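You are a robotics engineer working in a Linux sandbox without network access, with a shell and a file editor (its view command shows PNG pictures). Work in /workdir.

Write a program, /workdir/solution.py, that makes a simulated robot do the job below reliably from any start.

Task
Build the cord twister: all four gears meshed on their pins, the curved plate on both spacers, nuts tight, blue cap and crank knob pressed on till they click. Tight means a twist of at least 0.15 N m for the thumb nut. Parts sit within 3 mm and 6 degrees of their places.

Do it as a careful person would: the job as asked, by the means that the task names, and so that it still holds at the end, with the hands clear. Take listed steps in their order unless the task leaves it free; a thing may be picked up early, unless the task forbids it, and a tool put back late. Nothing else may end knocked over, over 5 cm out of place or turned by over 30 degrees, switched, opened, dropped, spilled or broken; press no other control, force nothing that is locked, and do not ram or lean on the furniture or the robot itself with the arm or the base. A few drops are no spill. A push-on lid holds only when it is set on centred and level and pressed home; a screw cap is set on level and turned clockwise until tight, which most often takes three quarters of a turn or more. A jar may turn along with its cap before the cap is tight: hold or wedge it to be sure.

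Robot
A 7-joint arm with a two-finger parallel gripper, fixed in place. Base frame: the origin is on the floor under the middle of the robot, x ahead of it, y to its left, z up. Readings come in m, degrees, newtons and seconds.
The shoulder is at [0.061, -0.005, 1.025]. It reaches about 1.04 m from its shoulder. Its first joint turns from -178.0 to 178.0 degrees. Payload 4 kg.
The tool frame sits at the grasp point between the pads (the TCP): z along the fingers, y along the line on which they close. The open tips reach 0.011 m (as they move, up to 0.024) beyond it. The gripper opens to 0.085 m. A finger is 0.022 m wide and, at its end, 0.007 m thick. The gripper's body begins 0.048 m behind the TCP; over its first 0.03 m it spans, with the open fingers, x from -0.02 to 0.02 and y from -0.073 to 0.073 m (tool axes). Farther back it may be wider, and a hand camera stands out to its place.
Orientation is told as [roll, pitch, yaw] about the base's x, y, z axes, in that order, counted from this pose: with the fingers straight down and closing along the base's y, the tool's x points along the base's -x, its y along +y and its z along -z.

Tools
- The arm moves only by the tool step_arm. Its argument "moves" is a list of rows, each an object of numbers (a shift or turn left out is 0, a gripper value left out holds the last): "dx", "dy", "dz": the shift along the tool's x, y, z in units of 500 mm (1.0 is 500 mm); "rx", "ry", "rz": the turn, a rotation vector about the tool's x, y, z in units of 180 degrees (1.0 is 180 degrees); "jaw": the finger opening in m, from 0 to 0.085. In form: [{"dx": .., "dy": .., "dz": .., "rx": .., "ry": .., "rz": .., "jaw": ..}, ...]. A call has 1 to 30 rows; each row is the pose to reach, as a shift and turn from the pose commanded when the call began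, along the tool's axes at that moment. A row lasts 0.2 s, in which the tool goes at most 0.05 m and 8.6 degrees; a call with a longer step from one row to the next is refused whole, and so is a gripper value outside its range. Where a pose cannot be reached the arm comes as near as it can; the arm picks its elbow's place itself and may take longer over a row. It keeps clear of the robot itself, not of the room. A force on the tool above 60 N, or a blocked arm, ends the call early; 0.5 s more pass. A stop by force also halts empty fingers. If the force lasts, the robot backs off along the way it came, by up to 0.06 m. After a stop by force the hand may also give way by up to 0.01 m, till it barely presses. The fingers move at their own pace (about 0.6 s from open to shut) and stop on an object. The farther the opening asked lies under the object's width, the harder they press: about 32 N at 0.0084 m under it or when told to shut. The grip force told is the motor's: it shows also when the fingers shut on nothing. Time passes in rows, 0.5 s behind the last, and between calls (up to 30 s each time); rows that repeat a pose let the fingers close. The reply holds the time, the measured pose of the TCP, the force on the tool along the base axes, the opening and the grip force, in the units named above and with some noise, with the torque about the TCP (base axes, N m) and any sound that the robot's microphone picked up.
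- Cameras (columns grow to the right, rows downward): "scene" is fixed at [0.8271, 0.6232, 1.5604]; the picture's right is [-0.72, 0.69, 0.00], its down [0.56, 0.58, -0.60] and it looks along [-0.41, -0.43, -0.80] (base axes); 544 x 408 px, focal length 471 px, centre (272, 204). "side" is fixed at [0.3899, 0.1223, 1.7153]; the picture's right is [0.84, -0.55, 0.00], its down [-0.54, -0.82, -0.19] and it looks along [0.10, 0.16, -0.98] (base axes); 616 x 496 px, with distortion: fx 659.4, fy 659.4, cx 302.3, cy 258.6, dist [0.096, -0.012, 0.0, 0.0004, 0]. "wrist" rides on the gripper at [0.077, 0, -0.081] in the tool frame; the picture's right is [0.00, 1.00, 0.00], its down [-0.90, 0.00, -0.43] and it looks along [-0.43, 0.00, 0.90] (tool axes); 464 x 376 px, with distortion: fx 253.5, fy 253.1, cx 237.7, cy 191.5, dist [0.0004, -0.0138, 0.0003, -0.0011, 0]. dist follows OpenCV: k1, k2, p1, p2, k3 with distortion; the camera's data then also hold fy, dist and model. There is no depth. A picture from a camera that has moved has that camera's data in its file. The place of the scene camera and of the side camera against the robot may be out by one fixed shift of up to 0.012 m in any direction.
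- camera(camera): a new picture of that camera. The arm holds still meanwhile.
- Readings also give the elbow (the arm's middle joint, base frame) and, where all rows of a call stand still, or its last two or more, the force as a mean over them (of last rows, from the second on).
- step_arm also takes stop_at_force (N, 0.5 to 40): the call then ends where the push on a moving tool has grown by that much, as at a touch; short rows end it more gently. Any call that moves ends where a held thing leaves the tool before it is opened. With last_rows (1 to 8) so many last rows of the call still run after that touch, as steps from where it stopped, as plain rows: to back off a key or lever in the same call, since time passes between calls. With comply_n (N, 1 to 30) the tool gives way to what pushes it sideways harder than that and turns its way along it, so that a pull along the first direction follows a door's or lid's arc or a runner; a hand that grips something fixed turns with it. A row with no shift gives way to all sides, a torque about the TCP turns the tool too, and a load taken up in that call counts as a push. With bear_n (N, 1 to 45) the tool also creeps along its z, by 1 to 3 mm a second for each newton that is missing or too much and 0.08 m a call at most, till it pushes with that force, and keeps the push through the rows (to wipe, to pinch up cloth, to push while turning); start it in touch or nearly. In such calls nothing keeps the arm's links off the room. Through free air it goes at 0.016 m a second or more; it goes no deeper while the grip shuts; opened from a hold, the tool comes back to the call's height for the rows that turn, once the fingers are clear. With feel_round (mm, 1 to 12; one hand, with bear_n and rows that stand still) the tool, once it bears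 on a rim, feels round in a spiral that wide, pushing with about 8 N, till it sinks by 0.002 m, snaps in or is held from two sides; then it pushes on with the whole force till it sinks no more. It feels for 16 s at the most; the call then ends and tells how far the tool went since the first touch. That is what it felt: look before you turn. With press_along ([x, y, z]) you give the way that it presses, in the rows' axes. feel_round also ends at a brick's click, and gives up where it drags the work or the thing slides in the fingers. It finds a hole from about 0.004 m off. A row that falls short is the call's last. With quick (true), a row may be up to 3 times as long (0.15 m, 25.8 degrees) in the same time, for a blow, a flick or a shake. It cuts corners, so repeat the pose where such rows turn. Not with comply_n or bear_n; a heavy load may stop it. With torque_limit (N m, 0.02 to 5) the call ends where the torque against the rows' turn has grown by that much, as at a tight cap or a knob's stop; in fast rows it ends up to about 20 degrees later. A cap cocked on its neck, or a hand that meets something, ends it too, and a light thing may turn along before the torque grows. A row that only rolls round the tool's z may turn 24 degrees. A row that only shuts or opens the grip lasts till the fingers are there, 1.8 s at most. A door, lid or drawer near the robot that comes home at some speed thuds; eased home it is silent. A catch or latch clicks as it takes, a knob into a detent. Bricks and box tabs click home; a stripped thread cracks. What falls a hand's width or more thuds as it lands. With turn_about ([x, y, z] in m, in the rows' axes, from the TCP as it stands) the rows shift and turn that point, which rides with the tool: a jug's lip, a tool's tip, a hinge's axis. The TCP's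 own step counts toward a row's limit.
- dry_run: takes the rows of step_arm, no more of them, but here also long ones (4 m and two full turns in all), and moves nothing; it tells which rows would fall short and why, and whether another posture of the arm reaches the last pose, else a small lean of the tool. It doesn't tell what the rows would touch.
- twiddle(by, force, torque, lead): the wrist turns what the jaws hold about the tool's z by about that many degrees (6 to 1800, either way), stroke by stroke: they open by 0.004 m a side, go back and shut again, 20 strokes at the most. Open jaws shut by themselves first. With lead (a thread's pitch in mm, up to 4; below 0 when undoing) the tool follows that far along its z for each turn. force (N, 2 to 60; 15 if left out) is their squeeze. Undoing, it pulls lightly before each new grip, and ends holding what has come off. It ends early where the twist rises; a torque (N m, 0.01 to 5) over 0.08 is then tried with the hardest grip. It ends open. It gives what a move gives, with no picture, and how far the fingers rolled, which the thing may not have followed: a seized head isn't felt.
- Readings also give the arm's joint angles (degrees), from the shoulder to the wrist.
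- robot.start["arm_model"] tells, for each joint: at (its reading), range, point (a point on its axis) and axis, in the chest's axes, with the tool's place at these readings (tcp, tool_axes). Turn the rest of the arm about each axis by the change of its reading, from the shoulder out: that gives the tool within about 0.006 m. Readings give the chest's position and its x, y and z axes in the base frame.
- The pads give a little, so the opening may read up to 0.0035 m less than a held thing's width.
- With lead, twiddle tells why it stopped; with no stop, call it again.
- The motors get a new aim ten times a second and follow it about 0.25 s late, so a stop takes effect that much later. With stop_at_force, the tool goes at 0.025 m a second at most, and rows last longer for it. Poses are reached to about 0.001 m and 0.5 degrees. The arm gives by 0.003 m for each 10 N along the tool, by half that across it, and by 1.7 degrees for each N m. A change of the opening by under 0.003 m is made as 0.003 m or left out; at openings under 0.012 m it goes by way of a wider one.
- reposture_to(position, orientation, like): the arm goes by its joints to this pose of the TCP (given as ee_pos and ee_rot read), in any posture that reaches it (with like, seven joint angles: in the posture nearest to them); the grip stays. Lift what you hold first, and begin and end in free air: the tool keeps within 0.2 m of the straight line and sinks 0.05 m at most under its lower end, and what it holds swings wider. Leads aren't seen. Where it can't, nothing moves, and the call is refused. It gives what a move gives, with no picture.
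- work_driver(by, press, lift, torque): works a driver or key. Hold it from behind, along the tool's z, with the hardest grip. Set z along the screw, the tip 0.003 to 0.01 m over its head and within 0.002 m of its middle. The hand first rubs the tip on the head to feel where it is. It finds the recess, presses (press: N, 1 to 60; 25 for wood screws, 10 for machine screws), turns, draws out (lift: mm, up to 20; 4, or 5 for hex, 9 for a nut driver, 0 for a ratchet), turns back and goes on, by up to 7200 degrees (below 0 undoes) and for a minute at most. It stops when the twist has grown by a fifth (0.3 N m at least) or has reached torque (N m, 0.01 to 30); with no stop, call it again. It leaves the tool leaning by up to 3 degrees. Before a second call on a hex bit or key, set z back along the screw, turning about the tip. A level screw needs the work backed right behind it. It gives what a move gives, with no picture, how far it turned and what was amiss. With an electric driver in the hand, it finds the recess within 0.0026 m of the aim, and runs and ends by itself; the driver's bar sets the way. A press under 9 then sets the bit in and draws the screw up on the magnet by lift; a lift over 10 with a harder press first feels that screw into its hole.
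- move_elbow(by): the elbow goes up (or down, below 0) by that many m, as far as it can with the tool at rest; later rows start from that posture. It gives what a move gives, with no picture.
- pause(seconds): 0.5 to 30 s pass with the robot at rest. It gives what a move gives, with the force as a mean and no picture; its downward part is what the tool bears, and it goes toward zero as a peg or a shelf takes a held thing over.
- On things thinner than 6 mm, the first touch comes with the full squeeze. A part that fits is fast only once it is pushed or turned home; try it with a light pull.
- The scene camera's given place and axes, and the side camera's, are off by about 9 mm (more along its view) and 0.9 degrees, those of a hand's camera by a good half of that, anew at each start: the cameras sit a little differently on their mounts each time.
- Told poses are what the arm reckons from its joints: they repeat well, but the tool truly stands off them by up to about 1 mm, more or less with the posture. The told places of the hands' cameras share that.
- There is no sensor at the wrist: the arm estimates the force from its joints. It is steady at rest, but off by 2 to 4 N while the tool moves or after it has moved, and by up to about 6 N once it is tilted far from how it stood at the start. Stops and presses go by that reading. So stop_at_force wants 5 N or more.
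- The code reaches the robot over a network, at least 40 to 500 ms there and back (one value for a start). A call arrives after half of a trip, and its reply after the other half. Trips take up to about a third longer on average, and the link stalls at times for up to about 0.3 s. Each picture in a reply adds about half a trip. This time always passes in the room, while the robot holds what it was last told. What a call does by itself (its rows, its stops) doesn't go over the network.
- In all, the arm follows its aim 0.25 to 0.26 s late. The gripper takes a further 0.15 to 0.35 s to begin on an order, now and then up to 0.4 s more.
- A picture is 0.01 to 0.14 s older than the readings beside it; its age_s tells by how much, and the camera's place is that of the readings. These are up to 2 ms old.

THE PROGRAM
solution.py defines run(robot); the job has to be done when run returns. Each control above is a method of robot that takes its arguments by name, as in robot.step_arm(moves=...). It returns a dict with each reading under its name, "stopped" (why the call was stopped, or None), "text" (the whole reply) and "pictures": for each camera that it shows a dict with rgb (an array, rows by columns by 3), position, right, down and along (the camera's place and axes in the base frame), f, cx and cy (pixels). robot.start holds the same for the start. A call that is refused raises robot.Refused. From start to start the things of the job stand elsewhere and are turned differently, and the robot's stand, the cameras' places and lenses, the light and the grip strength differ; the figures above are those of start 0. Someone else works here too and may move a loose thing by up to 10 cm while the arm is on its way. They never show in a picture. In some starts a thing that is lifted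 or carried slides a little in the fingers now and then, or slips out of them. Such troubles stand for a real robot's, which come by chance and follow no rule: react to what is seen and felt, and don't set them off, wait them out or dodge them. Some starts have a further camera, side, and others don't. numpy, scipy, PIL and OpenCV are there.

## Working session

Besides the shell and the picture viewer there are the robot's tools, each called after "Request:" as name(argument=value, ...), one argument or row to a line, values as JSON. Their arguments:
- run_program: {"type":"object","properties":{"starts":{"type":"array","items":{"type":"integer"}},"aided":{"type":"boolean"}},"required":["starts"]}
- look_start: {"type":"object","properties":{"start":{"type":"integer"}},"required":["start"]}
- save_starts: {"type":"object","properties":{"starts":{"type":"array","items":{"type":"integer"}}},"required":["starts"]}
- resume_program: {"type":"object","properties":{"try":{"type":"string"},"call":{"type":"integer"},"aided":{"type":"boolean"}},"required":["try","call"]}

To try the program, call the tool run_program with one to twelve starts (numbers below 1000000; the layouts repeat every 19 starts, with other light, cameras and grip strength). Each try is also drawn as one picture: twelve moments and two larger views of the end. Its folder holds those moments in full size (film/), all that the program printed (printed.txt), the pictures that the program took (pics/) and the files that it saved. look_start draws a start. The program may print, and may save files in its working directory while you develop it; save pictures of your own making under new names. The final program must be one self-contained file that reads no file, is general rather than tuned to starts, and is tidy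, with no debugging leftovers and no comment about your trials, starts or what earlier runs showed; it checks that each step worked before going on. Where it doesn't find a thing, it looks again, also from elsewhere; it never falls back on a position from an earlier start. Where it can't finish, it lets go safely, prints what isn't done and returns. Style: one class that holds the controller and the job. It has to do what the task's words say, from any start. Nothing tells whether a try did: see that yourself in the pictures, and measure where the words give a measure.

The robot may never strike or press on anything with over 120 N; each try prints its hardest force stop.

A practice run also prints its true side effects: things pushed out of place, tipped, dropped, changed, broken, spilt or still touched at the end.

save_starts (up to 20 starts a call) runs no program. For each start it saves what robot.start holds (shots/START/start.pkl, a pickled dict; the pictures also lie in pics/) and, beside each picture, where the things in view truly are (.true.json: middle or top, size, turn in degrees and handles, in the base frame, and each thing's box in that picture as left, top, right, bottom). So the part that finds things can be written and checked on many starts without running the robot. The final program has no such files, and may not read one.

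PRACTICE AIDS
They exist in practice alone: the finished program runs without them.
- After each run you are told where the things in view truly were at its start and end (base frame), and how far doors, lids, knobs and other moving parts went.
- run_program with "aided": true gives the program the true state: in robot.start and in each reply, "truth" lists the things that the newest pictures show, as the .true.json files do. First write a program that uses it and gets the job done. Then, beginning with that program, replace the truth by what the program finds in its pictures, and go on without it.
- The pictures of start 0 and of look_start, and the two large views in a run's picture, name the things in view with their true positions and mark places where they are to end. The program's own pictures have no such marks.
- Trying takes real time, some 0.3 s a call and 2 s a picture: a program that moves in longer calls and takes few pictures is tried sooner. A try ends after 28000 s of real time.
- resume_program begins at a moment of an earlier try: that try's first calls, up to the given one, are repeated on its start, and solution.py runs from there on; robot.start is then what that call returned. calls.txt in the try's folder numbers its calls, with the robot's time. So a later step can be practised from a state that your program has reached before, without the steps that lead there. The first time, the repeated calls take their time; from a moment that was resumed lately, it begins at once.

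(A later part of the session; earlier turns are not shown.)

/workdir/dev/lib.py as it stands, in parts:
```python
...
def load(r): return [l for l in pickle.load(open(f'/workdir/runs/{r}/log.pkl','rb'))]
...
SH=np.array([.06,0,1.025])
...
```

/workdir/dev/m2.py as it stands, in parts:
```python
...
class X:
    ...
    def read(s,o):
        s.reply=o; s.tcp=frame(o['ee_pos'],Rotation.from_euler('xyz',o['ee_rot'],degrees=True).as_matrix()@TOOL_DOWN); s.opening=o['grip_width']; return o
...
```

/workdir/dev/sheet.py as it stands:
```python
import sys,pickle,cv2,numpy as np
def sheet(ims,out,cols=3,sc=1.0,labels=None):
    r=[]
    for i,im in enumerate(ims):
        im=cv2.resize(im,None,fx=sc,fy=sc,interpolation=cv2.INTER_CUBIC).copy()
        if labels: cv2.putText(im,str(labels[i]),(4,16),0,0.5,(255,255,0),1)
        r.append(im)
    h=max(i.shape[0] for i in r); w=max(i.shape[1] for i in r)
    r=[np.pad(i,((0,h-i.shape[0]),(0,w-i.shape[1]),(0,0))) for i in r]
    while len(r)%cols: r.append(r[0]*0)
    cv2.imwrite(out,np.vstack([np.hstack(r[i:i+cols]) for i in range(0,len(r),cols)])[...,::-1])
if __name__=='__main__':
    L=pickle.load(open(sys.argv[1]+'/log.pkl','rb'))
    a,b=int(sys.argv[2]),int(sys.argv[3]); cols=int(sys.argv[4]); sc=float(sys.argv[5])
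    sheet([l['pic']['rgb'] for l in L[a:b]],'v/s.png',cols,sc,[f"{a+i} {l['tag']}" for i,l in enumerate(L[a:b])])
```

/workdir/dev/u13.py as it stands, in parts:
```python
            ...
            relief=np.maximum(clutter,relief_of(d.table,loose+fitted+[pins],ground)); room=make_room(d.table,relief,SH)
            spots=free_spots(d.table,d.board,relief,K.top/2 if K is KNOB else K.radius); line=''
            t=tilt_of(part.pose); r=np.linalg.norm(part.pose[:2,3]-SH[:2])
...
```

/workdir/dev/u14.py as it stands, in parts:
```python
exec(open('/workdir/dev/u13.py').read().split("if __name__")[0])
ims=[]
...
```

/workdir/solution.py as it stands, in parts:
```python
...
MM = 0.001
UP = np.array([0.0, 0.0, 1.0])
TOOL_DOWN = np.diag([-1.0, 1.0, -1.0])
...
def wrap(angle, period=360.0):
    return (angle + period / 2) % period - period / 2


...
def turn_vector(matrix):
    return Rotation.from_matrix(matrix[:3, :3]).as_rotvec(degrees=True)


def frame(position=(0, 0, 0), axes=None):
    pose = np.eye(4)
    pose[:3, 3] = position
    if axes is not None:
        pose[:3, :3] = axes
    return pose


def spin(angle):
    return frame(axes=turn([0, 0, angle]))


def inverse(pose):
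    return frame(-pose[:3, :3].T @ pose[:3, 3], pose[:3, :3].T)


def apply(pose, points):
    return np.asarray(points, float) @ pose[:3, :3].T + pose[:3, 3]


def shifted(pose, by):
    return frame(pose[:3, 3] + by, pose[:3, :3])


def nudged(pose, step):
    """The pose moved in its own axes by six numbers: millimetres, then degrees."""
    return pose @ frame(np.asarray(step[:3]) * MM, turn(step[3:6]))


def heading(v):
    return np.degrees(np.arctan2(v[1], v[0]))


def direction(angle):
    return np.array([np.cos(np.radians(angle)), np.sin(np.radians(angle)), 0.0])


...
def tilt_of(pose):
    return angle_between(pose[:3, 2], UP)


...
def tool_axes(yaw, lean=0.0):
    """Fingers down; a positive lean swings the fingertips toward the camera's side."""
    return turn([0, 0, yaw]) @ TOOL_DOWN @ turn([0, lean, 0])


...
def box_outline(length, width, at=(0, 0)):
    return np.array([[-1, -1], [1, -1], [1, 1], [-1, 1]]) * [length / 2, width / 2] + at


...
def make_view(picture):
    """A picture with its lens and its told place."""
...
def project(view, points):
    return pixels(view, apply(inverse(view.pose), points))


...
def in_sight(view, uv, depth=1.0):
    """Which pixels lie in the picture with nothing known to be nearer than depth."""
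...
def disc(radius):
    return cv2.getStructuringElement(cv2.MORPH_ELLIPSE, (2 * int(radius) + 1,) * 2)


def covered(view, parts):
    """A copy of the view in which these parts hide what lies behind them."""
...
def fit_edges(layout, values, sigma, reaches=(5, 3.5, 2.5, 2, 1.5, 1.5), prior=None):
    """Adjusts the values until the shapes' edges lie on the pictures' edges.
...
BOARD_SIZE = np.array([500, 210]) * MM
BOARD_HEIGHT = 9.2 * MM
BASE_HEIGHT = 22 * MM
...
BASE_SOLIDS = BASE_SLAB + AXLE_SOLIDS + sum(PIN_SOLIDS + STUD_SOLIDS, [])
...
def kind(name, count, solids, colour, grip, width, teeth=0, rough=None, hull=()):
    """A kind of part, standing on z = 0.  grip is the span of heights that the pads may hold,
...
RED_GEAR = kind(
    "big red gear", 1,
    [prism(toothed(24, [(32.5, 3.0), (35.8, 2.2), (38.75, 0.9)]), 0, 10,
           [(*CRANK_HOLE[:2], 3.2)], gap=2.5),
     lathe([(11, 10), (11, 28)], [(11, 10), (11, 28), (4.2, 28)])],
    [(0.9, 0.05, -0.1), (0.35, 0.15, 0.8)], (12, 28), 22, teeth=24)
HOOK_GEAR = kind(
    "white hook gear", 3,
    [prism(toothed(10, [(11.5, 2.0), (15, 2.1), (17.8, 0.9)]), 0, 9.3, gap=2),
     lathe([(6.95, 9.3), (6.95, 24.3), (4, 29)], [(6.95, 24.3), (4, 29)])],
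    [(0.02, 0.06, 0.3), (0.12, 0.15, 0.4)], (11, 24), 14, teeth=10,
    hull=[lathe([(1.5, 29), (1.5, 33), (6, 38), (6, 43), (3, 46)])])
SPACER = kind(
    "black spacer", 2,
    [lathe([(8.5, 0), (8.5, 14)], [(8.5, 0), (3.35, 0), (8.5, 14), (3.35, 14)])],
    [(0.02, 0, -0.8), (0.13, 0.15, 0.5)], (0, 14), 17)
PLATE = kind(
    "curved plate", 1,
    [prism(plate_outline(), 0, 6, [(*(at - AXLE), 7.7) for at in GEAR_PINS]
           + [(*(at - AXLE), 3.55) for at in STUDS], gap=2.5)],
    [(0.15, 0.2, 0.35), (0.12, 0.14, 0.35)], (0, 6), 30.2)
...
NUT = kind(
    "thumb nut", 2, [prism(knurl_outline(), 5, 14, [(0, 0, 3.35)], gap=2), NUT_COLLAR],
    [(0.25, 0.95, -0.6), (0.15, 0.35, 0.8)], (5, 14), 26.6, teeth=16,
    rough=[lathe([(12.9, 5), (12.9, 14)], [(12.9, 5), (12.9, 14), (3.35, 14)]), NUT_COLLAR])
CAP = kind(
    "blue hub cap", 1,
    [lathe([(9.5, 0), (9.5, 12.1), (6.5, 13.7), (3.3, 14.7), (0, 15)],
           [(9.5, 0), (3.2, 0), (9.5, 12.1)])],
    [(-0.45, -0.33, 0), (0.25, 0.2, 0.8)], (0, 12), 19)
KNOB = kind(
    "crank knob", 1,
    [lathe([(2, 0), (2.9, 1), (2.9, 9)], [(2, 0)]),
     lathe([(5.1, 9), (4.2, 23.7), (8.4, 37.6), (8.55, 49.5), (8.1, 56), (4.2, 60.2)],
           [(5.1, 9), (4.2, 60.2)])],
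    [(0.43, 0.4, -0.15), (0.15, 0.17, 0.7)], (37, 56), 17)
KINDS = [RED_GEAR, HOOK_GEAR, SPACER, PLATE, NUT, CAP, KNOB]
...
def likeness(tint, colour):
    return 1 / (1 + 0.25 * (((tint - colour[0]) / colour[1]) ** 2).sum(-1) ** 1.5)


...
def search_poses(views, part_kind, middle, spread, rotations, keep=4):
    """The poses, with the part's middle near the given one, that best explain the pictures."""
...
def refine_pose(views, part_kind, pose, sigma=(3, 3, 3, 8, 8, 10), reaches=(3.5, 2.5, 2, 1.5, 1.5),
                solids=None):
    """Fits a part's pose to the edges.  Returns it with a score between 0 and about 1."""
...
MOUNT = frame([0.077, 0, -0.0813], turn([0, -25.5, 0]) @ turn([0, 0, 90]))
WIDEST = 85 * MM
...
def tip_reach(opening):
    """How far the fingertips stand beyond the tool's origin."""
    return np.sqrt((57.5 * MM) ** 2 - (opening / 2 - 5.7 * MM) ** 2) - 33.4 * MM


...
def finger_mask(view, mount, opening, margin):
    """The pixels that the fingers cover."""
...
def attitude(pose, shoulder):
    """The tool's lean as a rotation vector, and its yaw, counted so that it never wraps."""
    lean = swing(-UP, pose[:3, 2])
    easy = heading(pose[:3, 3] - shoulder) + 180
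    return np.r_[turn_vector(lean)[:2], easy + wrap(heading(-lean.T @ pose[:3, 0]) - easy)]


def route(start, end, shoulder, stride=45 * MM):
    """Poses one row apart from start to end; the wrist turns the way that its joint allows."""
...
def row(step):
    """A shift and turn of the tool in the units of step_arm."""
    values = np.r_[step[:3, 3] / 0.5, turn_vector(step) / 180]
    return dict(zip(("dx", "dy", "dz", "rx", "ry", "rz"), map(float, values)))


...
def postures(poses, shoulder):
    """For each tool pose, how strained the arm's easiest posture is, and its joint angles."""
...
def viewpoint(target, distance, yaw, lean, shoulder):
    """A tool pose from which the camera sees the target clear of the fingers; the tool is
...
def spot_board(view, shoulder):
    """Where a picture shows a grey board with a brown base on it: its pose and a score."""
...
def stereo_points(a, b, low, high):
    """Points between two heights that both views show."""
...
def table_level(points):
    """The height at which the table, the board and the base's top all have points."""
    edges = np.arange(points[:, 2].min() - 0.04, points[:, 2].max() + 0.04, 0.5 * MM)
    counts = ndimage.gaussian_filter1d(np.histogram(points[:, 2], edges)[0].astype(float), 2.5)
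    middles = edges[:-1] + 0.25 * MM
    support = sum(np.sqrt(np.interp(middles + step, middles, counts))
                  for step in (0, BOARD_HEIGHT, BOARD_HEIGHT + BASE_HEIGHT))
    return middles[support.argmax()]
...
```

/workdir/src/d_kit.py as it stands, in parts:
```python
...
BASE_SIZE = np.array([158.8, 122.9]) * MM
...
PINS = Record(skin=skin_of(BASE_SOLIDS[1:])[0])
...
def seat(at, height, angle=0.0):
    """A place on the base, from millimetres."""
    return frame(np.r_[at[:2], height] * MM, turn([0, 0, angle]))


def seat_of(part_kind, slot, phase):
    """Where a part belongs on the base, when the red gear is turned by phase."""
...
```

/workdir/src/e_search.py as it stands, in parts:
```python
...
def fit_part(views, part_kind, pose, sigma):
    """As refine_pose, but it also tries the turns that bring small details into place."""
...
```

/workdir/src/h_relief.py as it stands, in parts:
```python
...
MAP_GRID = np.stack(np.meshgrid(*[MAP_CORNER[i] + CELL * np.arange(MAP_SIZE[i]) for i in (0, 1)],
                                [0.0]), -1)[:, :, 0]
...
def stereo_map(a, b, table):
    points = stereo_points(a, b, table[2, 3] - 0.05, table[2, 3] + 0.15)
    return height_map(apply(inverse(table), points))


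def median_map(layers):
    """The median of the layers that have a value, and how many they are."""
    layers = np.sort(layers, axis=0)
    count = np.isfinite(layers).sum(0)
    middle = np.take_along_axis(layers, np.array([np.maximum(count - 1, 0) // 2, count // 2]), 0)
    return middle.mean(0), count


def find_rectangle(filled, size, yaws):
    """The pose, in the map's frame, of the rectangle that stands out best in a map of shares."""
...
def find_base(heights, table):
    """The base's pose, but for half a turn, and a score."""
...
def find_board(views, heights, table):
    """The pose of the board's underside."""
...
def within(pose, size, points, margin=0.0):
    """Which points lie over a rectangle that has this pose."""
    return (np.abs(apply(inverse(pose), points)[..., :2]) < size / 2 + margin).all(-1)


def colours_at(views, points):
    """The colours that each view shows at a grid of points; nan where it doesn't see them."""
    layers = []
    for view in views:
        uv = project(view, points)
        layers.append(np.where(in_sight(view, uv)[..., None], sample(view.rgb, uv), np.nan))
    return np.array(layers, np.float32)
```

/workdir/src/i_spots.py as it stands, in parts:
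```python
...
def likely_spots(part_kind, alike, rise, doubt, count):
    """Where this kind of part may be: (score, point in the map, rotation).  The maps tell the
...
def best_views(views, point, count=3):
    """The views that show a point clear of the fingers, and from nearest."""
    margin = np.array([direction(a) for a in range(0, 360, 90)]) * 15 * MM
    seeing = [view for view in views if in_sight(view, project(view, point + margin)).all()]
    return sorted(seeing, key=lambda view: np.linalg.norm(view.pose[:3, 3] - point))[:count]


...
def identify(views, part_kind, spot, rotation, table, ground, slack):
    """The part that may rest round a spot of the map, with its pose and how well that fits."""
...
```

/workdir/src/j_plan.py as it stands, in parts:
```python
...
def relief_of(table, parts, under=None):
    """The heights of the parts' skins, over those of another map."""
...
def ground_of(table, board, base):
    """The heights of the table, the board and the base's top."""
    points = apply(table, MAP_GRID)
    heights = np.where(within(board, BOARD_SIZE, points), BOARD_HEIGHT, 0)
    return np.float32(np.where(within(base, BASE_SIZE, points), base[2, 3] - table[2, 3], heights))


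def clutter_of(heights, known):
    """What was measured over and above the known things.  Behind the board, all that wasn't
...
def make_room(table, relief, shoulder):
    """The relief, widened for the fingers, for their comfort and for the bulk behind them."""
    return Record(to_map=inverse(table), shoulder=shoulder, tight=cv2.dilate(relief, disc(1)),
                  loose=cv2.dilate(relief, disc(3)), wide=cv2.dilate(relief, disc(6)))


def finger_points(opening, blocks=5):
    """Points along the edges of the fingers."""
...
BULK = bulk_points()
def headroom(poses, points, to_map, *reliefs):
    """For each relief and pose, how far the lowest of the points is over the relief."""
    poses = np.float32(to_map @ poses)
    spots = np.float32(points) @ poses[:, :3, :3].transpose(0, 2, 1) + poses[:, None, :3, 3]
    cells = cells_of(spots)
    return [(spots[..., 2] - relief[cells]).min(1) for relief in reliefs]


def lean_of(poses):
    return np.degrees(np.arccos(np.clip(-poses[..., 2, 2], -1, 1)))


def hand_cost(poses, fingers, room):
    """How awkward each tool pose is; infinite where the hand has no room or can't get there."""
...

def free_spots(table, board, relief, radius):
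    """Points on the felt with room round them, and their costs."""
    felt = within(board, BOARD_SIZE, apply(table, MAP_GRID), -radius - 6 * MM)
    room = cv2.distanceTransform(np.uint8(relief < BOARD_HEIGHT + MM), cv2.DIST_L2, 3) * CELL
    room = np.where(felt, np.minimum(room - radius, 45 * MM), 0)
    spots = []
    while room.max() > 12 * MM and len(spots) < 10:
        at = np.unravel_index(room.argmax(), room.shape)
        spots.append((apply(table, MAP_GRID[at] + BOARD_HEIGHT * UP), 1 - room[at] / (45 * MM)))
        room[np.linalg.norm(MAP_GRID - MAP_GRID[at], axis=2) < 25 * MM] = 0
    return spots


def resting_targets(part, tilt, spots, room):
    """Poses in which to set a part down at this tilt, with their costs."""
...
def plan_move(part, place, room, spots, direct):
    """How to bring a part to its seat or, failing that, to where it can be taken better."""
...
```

```bash
cd /workdir; for r in 007_start31 007_start50; do echo "## $r"; cat runs/$r/printed.txt | cut -c1-200 | head -60; done
```

```text
## 007_start31
cal [-0.  -0.4  2.   0.3 -0.4  0.8 -1.1  1.1 -0.1  0.1 -0.1 -0.3] [0.7 0.7 0.7] | t16 r32 z99.6 F [-0.9, -0.2, 0.3] T 0.01 w85.3 0.0 | 
grip big red gear 0.81 [-0.1  0.3 -0. ] [-0.2 -0.4 -0.1] | t25 r49 z13.7 F [-1.0, 1.9, 1.1] T 0.09 w21.7 42.1 | 
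hover held 0.82 [ 0.2  0.1 -0.1] [-0.1  0.1 -0.2] base [ 0.1 -0.5  0.  -0.  -0.1  0.2] [0.7] | t30 r65 z80.4 F [-2.1, 2.0, -0.7] T 0.12 w21.7 41.5 | 
 +2 [-0.7  0.1 38.8] | t31 r69 z74.8 F [-0.6, 1.9, -0.8] T 0.22 w21.7 41.1 | 
 -2.5 [ 0.3  0.6 33.8] 34.1 | t33 r72 z69.8 F [-0.9, 1.5, 0.0] T 0.17 w21.7 42.0 | 
   truth [([2.0, -13.0, 48.0], -135.0, 1)]
 sink 0 [-0.1 -0.5  0.9] | t35 r81 z36.9 F [0.3, 0.9, 0.7] T 0.16 w21.7 42.0 | 
open | t36 r85 z36.8 F [0.0, 0.6, -0.2] T 0.16 w30.4 0.1 | 
   truth [([1.0, -12.0, 15.0], -134.0, 0)]
grip blue hub cap 0.92 [-0.7  1.   0. ] [-0.  -0.6 -0.4] | t45 r103 z-5.9 F [0.0, 0.6, 1.2] T -0.02 w18.9 41.8 | 
hover held 0.71 [0.  0.1 0.1] [ 0. -0. -0.] base [-0.1  0.5  0.6  0.   0.1 -0. ] [0.7 0.7] | t49 r118 z70.9 F [-2.0, 1.3, 0.2] T -0.16 w18.9 42.0 | 
 +2 [-0.3 -0.4  9.9] | t51 r122 z64.6 F [-2.7, 1.2, -0.5] T 0.0 w18.9 41.6 | 
 -2.5 [0.1 0.2 5.3] 5.5 | t52 r126 z60.0 F [-2.7, 1.6, -0.6] T 0.11 w18.9 41.9 | 
   truth [([1.0, -12.0, 41.0], -54.0, 0)]
 cap [0.2 0.3 3.7] | t54 r133 z58.4 F [-3.1, 1.3, -0.3] T 0.07 w18.9 42.0 | 
 cap [0.3 0.3 2.7] | t55 r138 z57.4 F [-2.9, 1.5, -0.6] T 0.09 w18.9 42.4 | 
 cap [ 0.4 -0.1  1.5] | t56 r144 z56.2 F [-2.2, 1.3, -0.4] T 0.12 w18.9 41.6 | 
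 cap [-0.  -0.1  1.3] | t57 r149 z56.0 F [-2.4, 1.3, 2.5] T 0.13 w18.9 41.8 | 
 cap [-0.2 -0.2  1.2] | t58 r154 z55.9 F [-3.2, 0.6, 4.6] T 0.14 w18.9 41.6 | 
 cap [-0.4 -0.2  1.2] | t59 r159 z55.9 F [-3.8, 0.3, 6.3] T 0.13 w18.9 41.9 | 
 cap [-0.4 -0.3  1. ] | t60 r164 z55.7 F [-4.1, 0.8, 9.1] T 0.13 w18.9 41.7 | 
 cap [0.  0.  0.3] | t62 r170 z55.0 F [-4.4, 0.7, 9.7] T 0.15 w18.9 42.3 | heard: snap
open | t63 r175 z54.9 F [-1.9, 1.9, -0.3] T 0.15 w26.7 0.1 | 
   truth [([1.0, -12.0, 36.0], -53.0, 0)]
cap top press -0.22345225739195396 | t70 r195 z68.4 F [-8.8, -4.2, 23.3] T 0.11 w0.0 31.6 | 
knob 0.7186873748488085 [0.4 0.4 0.8] -141.50120284806704 90.27957100353854 213.46393834186594
[[-0.7 -0.   0.7 -0. ]
 [-0.   1.  -0.   0. ]
 [-0.7  0.  -0.7  0.1]
 [ 0.   0.   0.   1. ]]
grip crank knob 0.89 [ 0.4 -0.4 -0.3] [-0.6 -0.6  0.4] | t86 r230 z5.8 F [0.2, -0.2, 1.1] T -0.02 w16.7 41.9 | 
[-31.8  31.8 224.8]
hover held 0.65 [ 0.2  0.1 -0.4] [ 0.1  0.1 -0.1] base [0.5 0.1 0.1 0.1 0.  0.2] [0.7 0.8 0.8] | t92 r252 z109.9 F [-1.8, 1.0, 0.1] T -0.04 w16.7 42.1 | out of reach, approached as far as the arm can:
 +2 [  1.  -19.2  41.7] | t94 r257 z100.8 F [-1.7, 2.3, -0.3] T 0.14 w16.7 41.9 | out of reach, approached as far as the arm can: row 1 (row 1: joint 6 at its end (1 is at 
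 -2.5 [  0.4 -18.1  40.5] 6.5 | t95 r261 z99.6 F [-1.1, 2.3, -0.2] T 0.08 w16.7 42.0 | out of reach, approached as far as the arm can: row 1 (row 1: joint 6 at its end (1 is at 
   truth [([-18.0, -43.0, 72.0], 57.0, 10)]
 knob [  0.6 -17.9  39.6] | t96 r266 z98.7 F [-0.5, 2.5, -0.3] T 0.1 w16.7 41.6 | 
 knob [  0.3 -17.9  37. ] | t98 r269 z96.1 F [-1.0, 2.8, -0.5] T 0.27 w16.7 41.9 | 
 knob [  0.3 -18.3  36.4] | t99 r272 z95.5 F [-1.5, 2.6, 0.0] T 0.3 w16.7 41.8 | 
 knob [  0.2 -18.1  34.9] | t100 r275 z94.0 F [-1.6, 2.5, 0.0] T 0.27 w16.7 41.6 | 
 knob [  0.2 -18.2  33.2] | t101 r279 z92.3 F [-1.8, 2.2, 0.2] T 0.25 w16.7 42.2 | 
 knob [  0.  -17.9  31.8] | t102 r282 z90.9 F [-2.1, 2.1, 0.4] T 0.26 w16.7 42.0 | 
 knob [ -0.2 -18.2  30.4] | t103 r285 z89.5 F [-2.0, 2.7, 0.5] T 0.27 w16.7 41.7 | 
 knob [ -0.1 -17.9  28.8] | t105 r288 z87.9 F [-1.9, 3.0, 1.2] T 0.27 w16.7 42.1 | 
 knob [ -0.2 -17.9  27.1] | t106 r290 z86.2 F [-1.8, 3.0, 1.4] T 0.25 w16.7 41.9 | 
 knob [ -0.4 -17.9  26. ] | t107 r294 z85.1 F [-2.3, 2.9, 0.7] T 0.27 w16.7 41.8 | 
 knob [ -0.4 -18.   24.2] | t108 r297 z83.3 F [-1.4, 2.3, 1.3] T 0.24 w16.7 41.9 | 
 knob [ -0.4 -18.   22.9] | t109 r300 z82.0 F [-1.8, 2.2, 1.2] T 0.25 w16.7 41.7 | 
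open | t110 r304 z82.0 F [-1.8, 2.2, 1.3] T 0.25 w25.7 0.1 | 
   truth []
knob top press -14.724007706960363 | t120 r329 z71.5 F [0.6, 0.4, -0.3] T 0.07 w0.0 33.6 | 
[] [([1.0, -12.0, 36.0], -53.0, 0)] [([1.0, -13.0, 14.0], -135.0, 0)]
## 007_start50
cal [ 3.2 -0.   6.9 -0.4 -0.3  1.3 -1.1  0.5 -0.5  0.1 -0.1 -0.7] [0.7 0.7 0.7] | t11 r23 z99.9 F [-1.3, 1.1, 0.8] T 0.08 w85.3 0.0 | 
grip black spacer 0.90 [ 0.1  0.5 -0. ] [ 0.2 -0.1  0.2] | t19 r40 z-3.8 F [-1.3, -0.2, -0.4] T 0.06 w16.0 28.7 | 
hover held 0.89 [-0.1 -0.2  0.1] [-0.2 -0.2 -0. ] base [-0.3  0.5  0.1 -0.1  0.1  0. ] [0.7] | t22 r53 z64.6 F [0.1, -0.3, -0.1] T 0.01 w16.0 28.4 | 
 +2 [-0.6  0.4 31.6] | t24 r57 z58.5 F [-1.0, 0.4, 0.5] T 0.09 w16.0 28.7 | 
 -2.5 [ 0.   0.2 27.3] 27.5 | t25 r61 z54.2 F [0.5, 1.2, 0.2] T 0.12 w16.0 29.2 | 
   truth [([55.0, -15.0, 34.0], 102.0, 0)]
STOP | t27 r72 z47.3 F [-0.4, 0.6, 0.4] T 0.17 w16.0 29.0 | stopped in row 5: the force on the tool changed by as much as was asked; the commanded pos
 sink 0 [-0.2 -0.2 20.4] | t27 r72 z47.3 F [-0.4, 0.6, 0.4] T 0.17 w16.0 29.0 | stopped in row 5: the force on the tool changed by as much as was asked; the commanded pos
 wiggle [-0.4 -0.3 17.8] | t31 r92 z44.7 F [0.1, 0.8, 0.0] T 0.14 w16.0 29.1 | 
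STOP | t34 r103 z27.8 F [1.5, 1.5, 0.0] T 0.16 w16.0 29.1 | stopped in row 6: the force on the tool changed by as much as was asked; the commanded pos
 sink 0 [-0.3  0.2  0.9] | t34 r103 z27.8 F [1.5, 1.5, 0.0] T 0.16 w16.0 29.1 | stopped in row 6: the force on the tool changed by as much as was asked; the commanded pos
open | t35 r108 z27.8 F [0.2, 1.4, -0.4] T 0.16 w23.9 0.1 | 
   truth [([55.0, -15.0, 7.0], 102.0, 0)]
grip black spacer 0.92 [-0.5  1.4 -0.1] [0.2 0.7 0.7] | t43 r125 z5.7 F [-1.4, 1.7, 0.6] T 0.12 w16.4 28.6 | 
hover held 0.89 [ 0.  -1.   0.1] [-0.3  0.2 -0. ] base [ 0.4 -1.2  0.1 -0.1 -0.2 -0.1] [0.7 0.6] | t46 r137 z65.0 F [1.1, 2.1, -0.2] T -0.19 w16.4 28.8 | 
 +2 [-0.   0.1 32.2] | t48 r140 z59.7 F [-0.3, 2.0, -0.6] T -0.17 w16.4 28.7 | 
 -2.5 [ 0.3 -0.1 27.6] 27.5 | t49 r143 z55.1 F [-0.5, 1.1, -0.9] T -0.16 w16.4 28.9 | 
   truth [([54.0, -14.0, 7.0], 102.0, 0), ([-53.0, -15.0, 35.0], 180.0, 0)]
STOP | t51 r151 z47.7 F [-1.2, 2.1, -1.0] T -0.03 w16.4 29.0 | stopped in row 4: the force on the tool changed by as much as was asked; the commanded pos
 sink 0 [ 0.7  0.6 20.2] | t51 r151 z47.7 F [-1.2, 2.1, -1.0] T -0.03 w16.4 29.0 | stopped in row 4: the force on the tool changed by as much as was asked; the commanded pos
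 wiggle [ 0.5  0.4 17.7] | t55 r168 z45.2 F [1.9, 1.5, -0.2] T 0.01 w16.4 29.0 | 
 sink 0 [0.4 0.4 0.2] | t57 r174 z27.7 F [-0.9, 1.2, 0.9] T 0.18 w16.4 29.2 | 
open | t59 r178 z27.8 F [-1.0, 1.2, 0.9] T 0.18 w24.4 0.2 | 
   truth [([54.0, -14.0, 7.0], 102.0, 0), ([-53.0, -15.0, 7.0], -179.0, 0)]
grip curved plate 0.80 [-0.1  1.1 -0.2] [ 0.3 -0.4 -0.4] | t68 r196 z7.0 F [-1.6, 1.8, -0.7] T -0.08 w32.1 28.5 | 
hover held 0.64 [1.  0.6 0.3] [-0.4 -0.2  0.4] base [-0.1  0.1 -0.5  0.2  0.   0.3] [0.8 nan nan] | t73 r215 z60.3 F [-1.1, 0.5, -0.2] T -0.05 w32.1 28.9 | 
 +2 [ 0.8 -0.4 18.2] | t74 r218 z53.4 F [0.0, 2.5, 0.8] T 0.03 w32.1 28.7 | 
 -2.5 [ 0.6 -0.1 13.3] 13.5 | t76 r222 z48.4 F [0.6, 2.1, -0.7] T 0.06 w32.1 28.6 | 
   truth [([1.0, 14.0, 31.0], -45.0, 0)]
STOP | t78 r236 z37.2 F [0.2, 0.7, 1.4] T 0.14 w32.1 28.5 | stopped in row 5: the force on the tool changed by as much as was asked; the commanded pos
 sink 0 [-0.1 -0.2  2.4] | t78 r236 z37.2 F [0.2, 0.7, 1.4] T 0.14 w32.1 28.5 | stopped in row 5: the force on the tool changed by as much as was asked; the commanded pos
 wiggle [-0.6  0.2  0.6] | t83 r256 z35.4 F [-0.3, -0.7, -0.3] T 0.04 w32.1 28.8 | 
 sink 0 [0.4 0.4 0.5] | t84 r262 z36.0 F [-1.0, 0.9, 0.7] T -0.01 w32.1 28.8 | 
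open | t85 r268 z34.6 F [-0.5, -0.3, 0.4] T 0.07 w40.7 0.0 | 
   truth [([1.0, 13.0, 14.0], -45.0, 12)]
grip thumb nut 0.77 [ 0.1  1.2 -0.1] [0.5 0.7 0.2] | t95 r288 z-3.3 F [-0.3, 0.7, 0.7] T 0.13 w26.7 28.8 | 
hover held 0.73 [ 0.1 -0.9  0.2] [-0.6  1.6 -0. ] base [-0.2  1.4  0.  -0.2  0.1 -0.1] [0.7 nan 0.6 0.2] | t99 r302 z64.6 F [-0.6, 1.9, 0.6] T 0.01 w26.7 28.7 | 
 +2 [ 0.5  0.2 12.2] | t100 r305 z59.5 F [0.0, 2.3, 1.4] T -0.06 w26.7 29.0 | 
 -2.5 [-0.   0.5  7.8] 7.5 | t102 r310 z55.1 F [-0.5, 2.3, 0.4] T -0.07 w26.7 28.8 | 
   truth [([55.0, -15.0, 35.0], -152.0, 2)]
 nut [0.  0.4 6.6] | t103 r319 z53.9 F [-1.1, 2.9, -0.7] T -0.03 w26.7 28.9 | 
 nut [0.  0.4 6.6] | t104 r324 z53.9 F [-2.1, 2.5, 2.6] T -0.02 w26.7 28.9 | 
 nut [0.  0.4 6.5] | t106 r329 z53.8 F [-2.5, 2.3, 4.4] T -0.03 w26.7 28.3 | 
 nut [0.  0.4 6.5] | t107 r335 z53.8 F [-1.7, 1.6, 6.0] T 0.01 w26.7 28.9 | 
[([55.0, -15.0, 34.0], -153.0, 0)]
twiddle | t174 r598 z46.5 F [-2.2, 0.3, -0.6] T -0.18 w40.0 0.1 | fingers rolled: 920.0 / strokes: 6
[([56.0, -16.0, 31.0], -9.0, 0)] [([1.0, -1.0, 8.0], -45.0, 0)] [ 1.3 -0.4  0.1 -0.   0.1  0.4]
twiddle | t247 r836 z44.2 F [0.5, 0.3, -0.5] T -0.17 w37.9 0.1 | fingers rolled: 900.0 / strokes: 6
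[([55.0, -16.0, 29.0], 171.0, 0)] [([1.0, -1.0, 8.0], -45.0, 0)] [ 1.  -0.1 -0.3 -0.  -0.1 -0.9]
twiddle | t290 r991 z44.0 F [-1.2, 1.2, -0.5] T -0.09 w37.9 0.0 | fingers rolled: 307.0 / strokes: 4 / stopped: the twist at the wrist rose to the torque asked for
[([55.0, -15.0, 28.0], 170.0, 0)] [([1.0, -1.0, 8.0], -45.0, 0)] [ 0.3 -0.1  0.5  0.   0.  -0.5]
```

View /workdir/runs/007_start31/film.png

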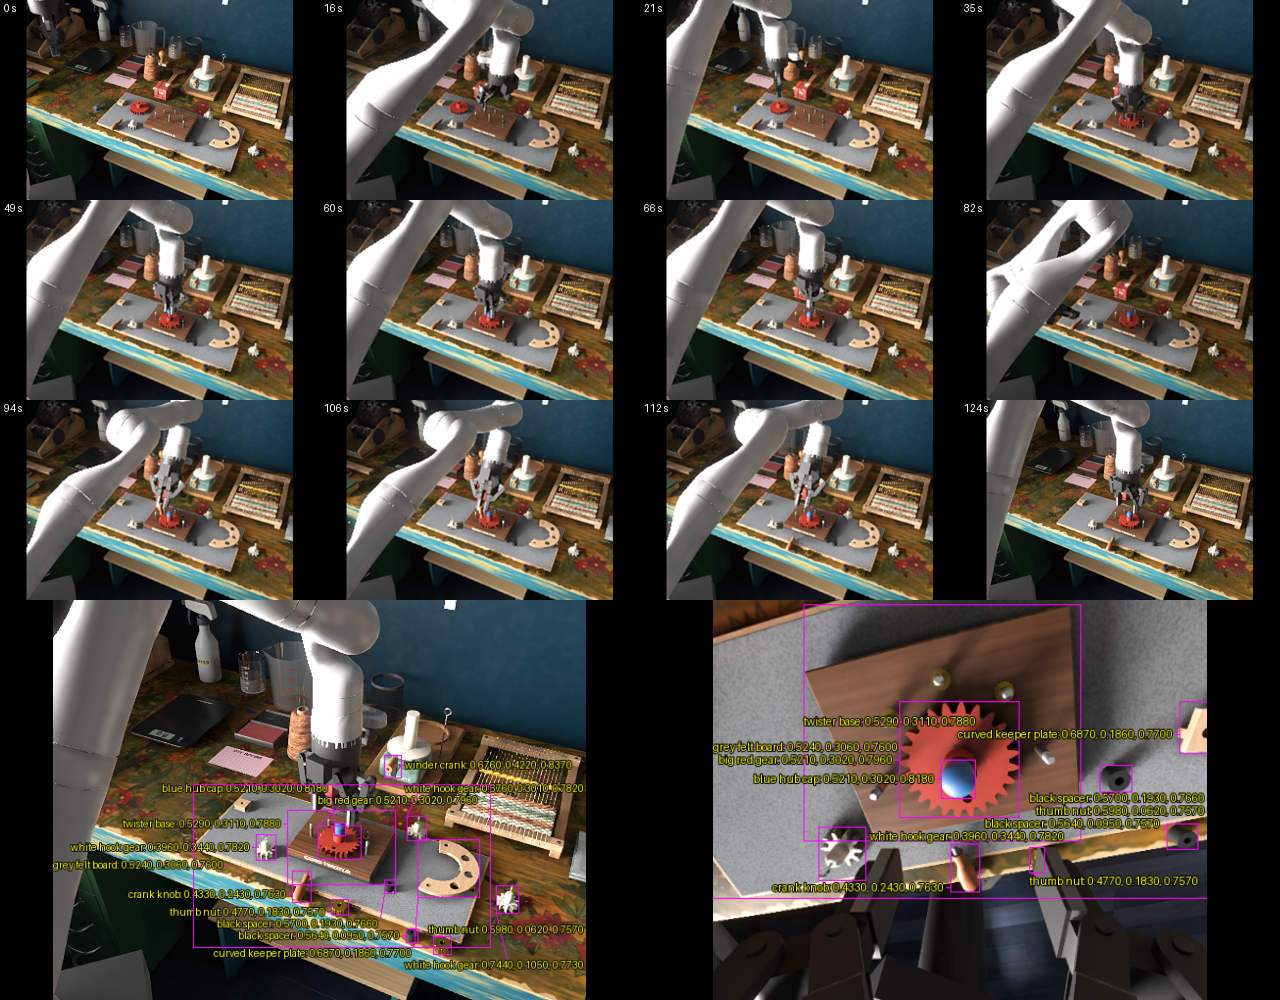

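```bash
cd /workdir; export OMP_NUM_THREADS=1; cat > /tmp/a.py <<'E'
exec(open('/workdir/dev/lib.py').read())
for n in (0,3,7,11):
    d=pickle.load(open(f'shots/{n}/start.pkl','rb'))
    print(n,[k for k in d if k not in('pictures',)] if n==0 else '',d.get('chest position'),d['arm_model'] if n==0 else d['arm_model']['joints'][1] if 'joints' in d['arm_model'] else '')
print([round(float(np.linalg.norm(np.load(f'dev/cal_{n}.npz')['base'][:2,3]-SH[:2])),2) for n in range(19)])
print([round(float(np.load(f'dev/cal_{n}.npz')['base'][2,3]),3) for n in range(19)])
E
python3 /tmp/a.py; tail -5 runs/007_start69/printed.txt | cut -c1-300; head -12 runs/007_start69/calls.txt | cut -c1-200
```

```text
0 ['stopped', 'text', 't', 'ee_pos', 'ee_rot', 'force', 'ft_torque', 'grip_width', 'gripper_force', 'joint angles', 'elbow', 'chest position', 'chest axes', 'arm_model'] [0.0, -0.0002, 1.0249] {'at': [11.13, 13.43, 27.85, 91.23, -6.54, 76.85, -162.68], 'range': [[-175.0, 175.0], [-126.0, 126.0], [-175.0, 175.0], [2.0, 145.0], [-175.0, 175.0], [-117.0, 117.0], [-175.0, 175.0]], 'point': [[0.06, 0.0, -0.1284], [0.061, -0.0053, 0.0], [0.1102, -0.0021, 0.2046], [0.1599, 0.0134, 0.4086], [0.3553, -0.0416, 0.3607], [0.4537, -0.0725, 0.3368], [0.4541, -0.072, 0.1693]], 'axis': [[0.0, 0.0, 1.0], [-0.1931, 0.9812, 0.0], [-0.2279, -0.0448, -0.9727], [0.2752, 0.9552, -0.1085], [-0.9289, 0.2933, 0.2262], [0.3016, 0.9534, 0.0025], [-0.0021, -0.002, 1.0]], 'slides': [False, False, False, False, False, False, False], 'tcp': [0.4544, -0.0717, 0.0273], 'tool_axes': [[-1.0, 0.0041, -0.0021], [0.0041, 1.0, 0.002], [0.0021, 0.002, -1.0]]}
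3  [0.0, 0.0002, 1.0248] 
7  [-0.0, 0.0002, 1.0247] 
11  [-0.0001, -0.0002, 1.0247] 
[0.6, 0.6, 0.6, 0.62, 0.6, 0.58, 0.61, 0.55, 0.6, 0.55, 0.61, 0.64, 0.56, 0.6, 0.63, 0.67, 0.6, 0.55, 0.56]
[0.781, 0.78, 0.781, 0.781, 0.781, 0.781, 0.781, 0.779, 0.781, 0.78, 0.781, 0.781, 0.78, 0.781, 0.781, 0.78, 0.781, 0.781, 0.781]
[([54.0, -15.0, 32.0], -129.0, 0)] [([1.0, 0.0, 7.0], -45.0, 0)] [-0.5 -0.2  0.4 -0.   0.   0.1]
 bear | t119 r374 z50.5 F [-4.8, -1.4, 11.3] T -0.04 w25.3 28.6 | 
[([54.0, -15.0, 31.0], -149.0, 0)] [([1.0, 0.0, 6.0], -45.0, 0)] [-0.5 -0.  -0.3  0.1  0.   0.2]
 bear | t122 r389 z50.3 F [-3.0, -0.7, 10.9] T -0.18 w24.8 28.8 | 
[([55.0, -14.0, 32.0], -169.0, 0)] [([2.0, 0.0, 6.0], -45.0, 0)] [-0.3  0.2 -0.2  0.1 -0.   0. ]
1 11.8 s reposture_to
2 11.9 s camera
3 14.3 s step_arm
4 14.4 s camera
5 16.8 s step_arm
6 16.9 s camera
7 20.1 s step_arm
8 20.1 s camera
9 21.2 s step_arm
10 22.1 s step_arm
11 23.3 s step_arm
12 24.1 s step_arm
```

```bash
cd /workdir; cat > src/x_job.py <<'E'


# ---------------------------------------------------------------- the controller and the job

STEPS = [(part_kind, slot) for part_kind in KINDS for slot in range(part_kind.count)]
ENTRY = {RED_GEAR.name: 36.6, HOOK_GEAR.name: 15.4, SPACER.name: 30, PLATE.name: 33,
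         NUT.name: 10, CAP.name: 8, KNOB.name: 9}
NUT_TORQUE = 0.25
ATTEMPTS = 7


class TwisterBuilder:
    """Moves the arm, keeps track of the parts and builds the twister.

    A step that goes wrong raises RuntimeError; the builder then frees its hand, looks at the
    table anew and tries that step again.
    """

    def __init__(self, robot):
        self.robot = robot
        self.read(robot.start)
        joints = robot.start["arm_model"]["point"]
        self.shoulder = (np.array(robot.start["chest position"])
                         + np.r_[joints[0][:2], joints[1][2]] @ np.array(robot.start["chest axes"]))
        self.mount, self.offsets, self.white = MOUNT, [], np.full(3, 170, np.float32)
        self.table = self.board = self.base = self.heights = self.held = None
        self.loose, self.fitted, self.phase = [], [], -90.0
        self.todo = list(STEPS)

    # ------------------------------------------------------------ moving

    def read(self, reply):
        self.reply, self.opening = reply, reply["grip_width"]
        axes = Rotation.from_euler("xyz", reply["ee_rot"], degrees=True).as_matrix() @ TOOL_DOWN
        self.tcp = frame(reply["ee_pos"], axes)
        if self.held and self.opening < 0.4 * self.held.width:
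            name, self.held = self.held.kind.name, None
            raise RuntimeError(f"the {name} slipped out of the fingers")

    def follow(self, poses, jaw=None, **options):
        rows = [row(inverse(self.tcp) @ pose) for pose in poses]
        if jaw is not None:
            rows[0]["jaw"] = float(np.clip(jaw, 0, WIDEST))
        self.read(self.robot.step_arm(moves=rows, **options))

    def shift(self, *steps, **options):
        """Rows that shift the tool's aim by so many millimetres along the base's axes."""
        self.follow([shifted(self.tcp, np.array(step) * MM) for step in steps], **options)

    def set_jaw(self, opening):
        self.follow([self.tcp], opening)

    def miss(self, goal):
        """How far the tool is from a pose; a degree counts as a millimetre."""
        error = inverse(goal) @ self.tcp
        return max(np.linalg.norm(error[:3, 3]), np.linalg.norm(turn_vector(error)) * MM)

    def go(self, goal, jaw=None, stride=45 * MM, settle=0, **options):
        """Goes straight to a pose.  Tells whether nothing stopped the tool."""
        for _ in range(5):
            poses = route(self.tcp, goal, self.shoulder, stride) + [goal] * settle
            self.follow(poses[:24], jaw, **options)
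            if self.reply["stopped"] or len(poses) <= 24:
                break
        return not self.reply["stopped"]

    def go_freely(self, goal, jaw=None, **options):
        if not self.go(goal, jaw, **options):
            raise RuntimeError("the hand was stopped on its way")

    def reposture(self, goal, joints):
        angles = Rotation.from_matrix(goal[:3, :3] @ TOOL_DOWN).as_euler("xyz", degrees=True)
        try:
            self.read(self.robot.reposture_to(position=goal[:3, 3].tolist(),
                                              orientation=angles.tolist(), like=joints.tolist()))
        except self.robot.Refused:
            self.go_freely(goal)

    def outline(self, opening):
        """Points on the hand and on what it holds, in the tool's frame."""
        held = [apply(self.held.hold, self.held.kind.skin[::5])] if self.held else []
        return np.vstack([finger_points(self.opening), finger_points(opening), BULK, *held])

    def raised(self, pose, points, height):
        """The pose, lifted until these points of the hand are so high over the table."""
        lowest = apply(pose, points)[:, 2].min() - self.table[2, 3]
        return shifted(pose, max(height - lowest, 0) * UP)

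    def travel(self, goal, jaw=None):
        """Goes up, across and down to a pose in free air; by the joints where rows would
        strain the wrist."""
        points, room = self.outline(self.opening if jaw is None else jaw), self.room()
        strain, joints = postures(np.array([self.tcp] + route(self.tcp, goal, self.shoulder)),
                                  self.shoulder)
        wrist = np.r_[[self.reply["joint angles"]], joints][:, 4:]
        by_joints = np.abs(np.diff(wrist, axis=0)).max() > 75 or strain[1:].max() > 2
        lowest, margin = (0.17, 0.07) if by_joints else (0.07, 0.02)
        for height in np.arange(lowest, 0.25, 0.01):
            up, over = (self.raised(pose, points, height) for pose in (self.tcp, goal))
            path = np.array([up] + route(up, over, self.shoulder, 12 * MM))
            if headroom(path, points, room.to_map, room.wide)[0].min() > margin:
                break
        if self.miss(up) > 3 * MM:
            self.go_freely(up)
        if by_joints:
            self.reposture(over, joints[-1])
        if not by_joints or jaw is not None:
            self.go_freely(over, jaw)
        if self.miss(goal) > 2 * MM:
            self.go_freely(goal, stride=30 * MM)
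        if self.miss(goal) > 8 * MM:
            raise RuntimeError("the arm couldn't get there")

    def rise(self, height):
        """Lifts the hand straight up, till all of it is so high over the table."""
        self.go(self.raised(self.tcp, self.outline(self.opening), height), stride=30 * MM)

    # ------------------------------------------------------------ looking

    def look(self):
        view = make_view(self.robot.camera(camera="wrist")["pictures"]["wrist"])
        view.opening = self.opening
        self.offsets.append((view.told @ inverse(MOUNT))[:3, 3] - self.tcp[:3, 3])
        return self.aligned(view)

    def aligned(self, view):
        """The view with its place, its blind spots and its white as they are known by now."""
        view.hand = shifted(view.told @ inverse(MOUNT), -np.median(self.offsets, 0))
        view.pose, view.white = view.hand @ self.mount, self.white
        view.cover = np.float32(np.where(finger_mask(view, self.mount, view.opening, 2), 0, 9))
        return view

    def along_board(self):
        """The easier of the two yaws that put the hand's x along the board."""
        yaw, easy = heading(self.table[:3, 0]), heading(self.table[:3, 3] - self.shoulder) + 180
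        return easy + wrap(yaw - easy, 180)

    def sweep(self, across=0.04, distance=0.28):
        """Pictures from a row of places along the board."""
        views = []
        for x in np.linspace(0.36, -0.36, 13):
            goal = viewpoint(apply(self.table, [x, across, 0]), distance, self.along_board(), 12,
                             self.shoulder)
            if views or self.heights is None:
                self.go_freely(goal, WIDEST)
            else:
                self.travel(goal, WIDEST)
            views.append(self.look())
        return views

    def board_guesses(self):
        """Where the board may be, by the fixed cameras first and then by looking round."""
        views = [make_view(picture) for picture in self.robot.start["pictures"].values()]
        guesses = [spot_board(view, self.shoulder) for view in views]
        yield from (pose for pose, score in sorted(guesses, key=lambda g: -g[1]) if score > 0.25)
        for bearing in (40, 0, -40, 80, -80):
            goal = viewpoint(self.shoulder + 0.55 * direction(bearing) - 0.25 * UP, 0.45,
                             bearing + 180, 12, self.shoulder)
            self.reposture(goal, postures(goal[None], self.shoulder)[1][0])
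            pose, score = spot_board(self.look(), self.shoulder)
            if score > 0.25:
                yield pose

    def find_the_work(self):
        """Finds the table and the base, and the camera's true place on the hand."""
        for self.table in self.board_guesses():
            goal = viewpoint(apply(self.table, [-0.035, 0, 0]), 0.34, self.along_board(), 12,
                             self.shoulder)
            self.reposture(goal, postures(goal[None], self.shoulder)[1][0])
            pair = [self.look()]
            self.go_freely(shifted(goal, 0.07 * self.table[:3, 0]), WIDEST)
            pair.append(self.look())
            points = stereo_points(*pair, self.table[2, 3] - 0.08, self.table[2, 3] + 0.13)
            if len(points) < 1000:
                continue
            self.table[2, 3] = table_level(points)
            views = self.sweep()
            base, score = find_base(self.measure(views[3:10]), self.table)
            if score > 0.5 and self.calibrate(pair + views, base):
                views = [self.aligned(view) for view in views]
                self.table[2, 3] = self.base[2, 3] - BASE_HEIGHT - BOARD_HEIGHT
                self.heights = self.measure(views)
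                self.board = find_board(views, self.heights, self.table)
                self.take_stock(views)
                return
        raise RuntimeError("the twister's base wasn't found")

    def calibrate(self, views, base):
        easy = heading(base[:3, 3] - self.shoulder) + 180
        aside = np.copysign(80, wrap(self.along_board() - easy))
        turned = []
        for yaw, lean in ((aside, -12), (0, 0), (-aside, 25), (-aside, -12)):
            target = base[:3, 3] + (0.03 if lean <= 0 else 0) * direction(easy + yaw)
            self.go_freely(viewpoint(target, 0.19, easy + yaw, lean, self.shoulder))
            turned.append(self.look())
        corners = apply(base, np.c_[box_outline(*BASE_SIZE), np.zeros(4)])
        alike = [view for view in map(self.aligned, views)
                 if in_sight(view, project(view, corners)).all()]
        if not alike:
            return False
        mount, base, share = calibrate(alike, [self.aligned(view) for view in turned], base)
        if share > 0.3:
            self.mount, self.base = mount, base
        return share > 0.3

    def measure(self, views):
        return median_map([stereo_map(a, b, self.table) for a, b in zip(views, views[1:])])[0]

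    def survey(self, attempt=0):
        """Looks at the whole table anew; later attempts look from elsewhere."""
        across, distance = ((0.04, 0.28), (-0.03, 0.25), (0.07, 0.31))[attempt % 3]
        views = self.sweep(across, distance)
        self.heights = self.measure(views)
        self.find_base_again(views)
        self.take_stock(views)

    def find_base_again(self, views):
        if self.refit(best_views(views, self.base[:3, 3])):
            return
        on_board = within(self.board, BOARD_SIZE, apply(self.table, MAP_GRID), 0.03)
        filled = (self.heights > BOARD_HEIGHT + BASE_HEIGHT - 7 * MM) & on_board
        pose, _ = find_rectangle(filled, BASE_SIZE, range(0, 180, 2))
        if pose is not None:
            pose = shifted(self.table @ pose, (BOARD_HEIGHT + BASE_HEIGHT) * UP)
            flipped = pose[:3, 0] @ self.base[:3, 0] < 0
            if self.refit(best_views(views, pose[:3, 3]), pose @ spin(180 * flipped), 4):
                return
        raise RuntimeError("the twister's base isn't to be seen")

    def take_stock(self, views):
        """Lists what may be the parts that are still to be fitted, the likeliest first."""
        ground, points = self.ground(), apply(self.table, MAP_GRID)
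        measured = np.nan_to_num(self.heights)
        level = np.clip(measured - MM, ground + 7 * MM, ground + 25 * MM)
        colours, _ = median_map(colours_at(views, points + level[..., None] * UP))
        felt = (within(self.board, BOARD_SIZE, points, -0.01)
                & (np.abs(measured - BOARD_HEIGHT) < 3 * MM))
        self.white = np.nanmedian(colours[felt], 0)
        views = [self.aligned(view) for view in views]
        built = relief_of(self.table, self.built(), ground)
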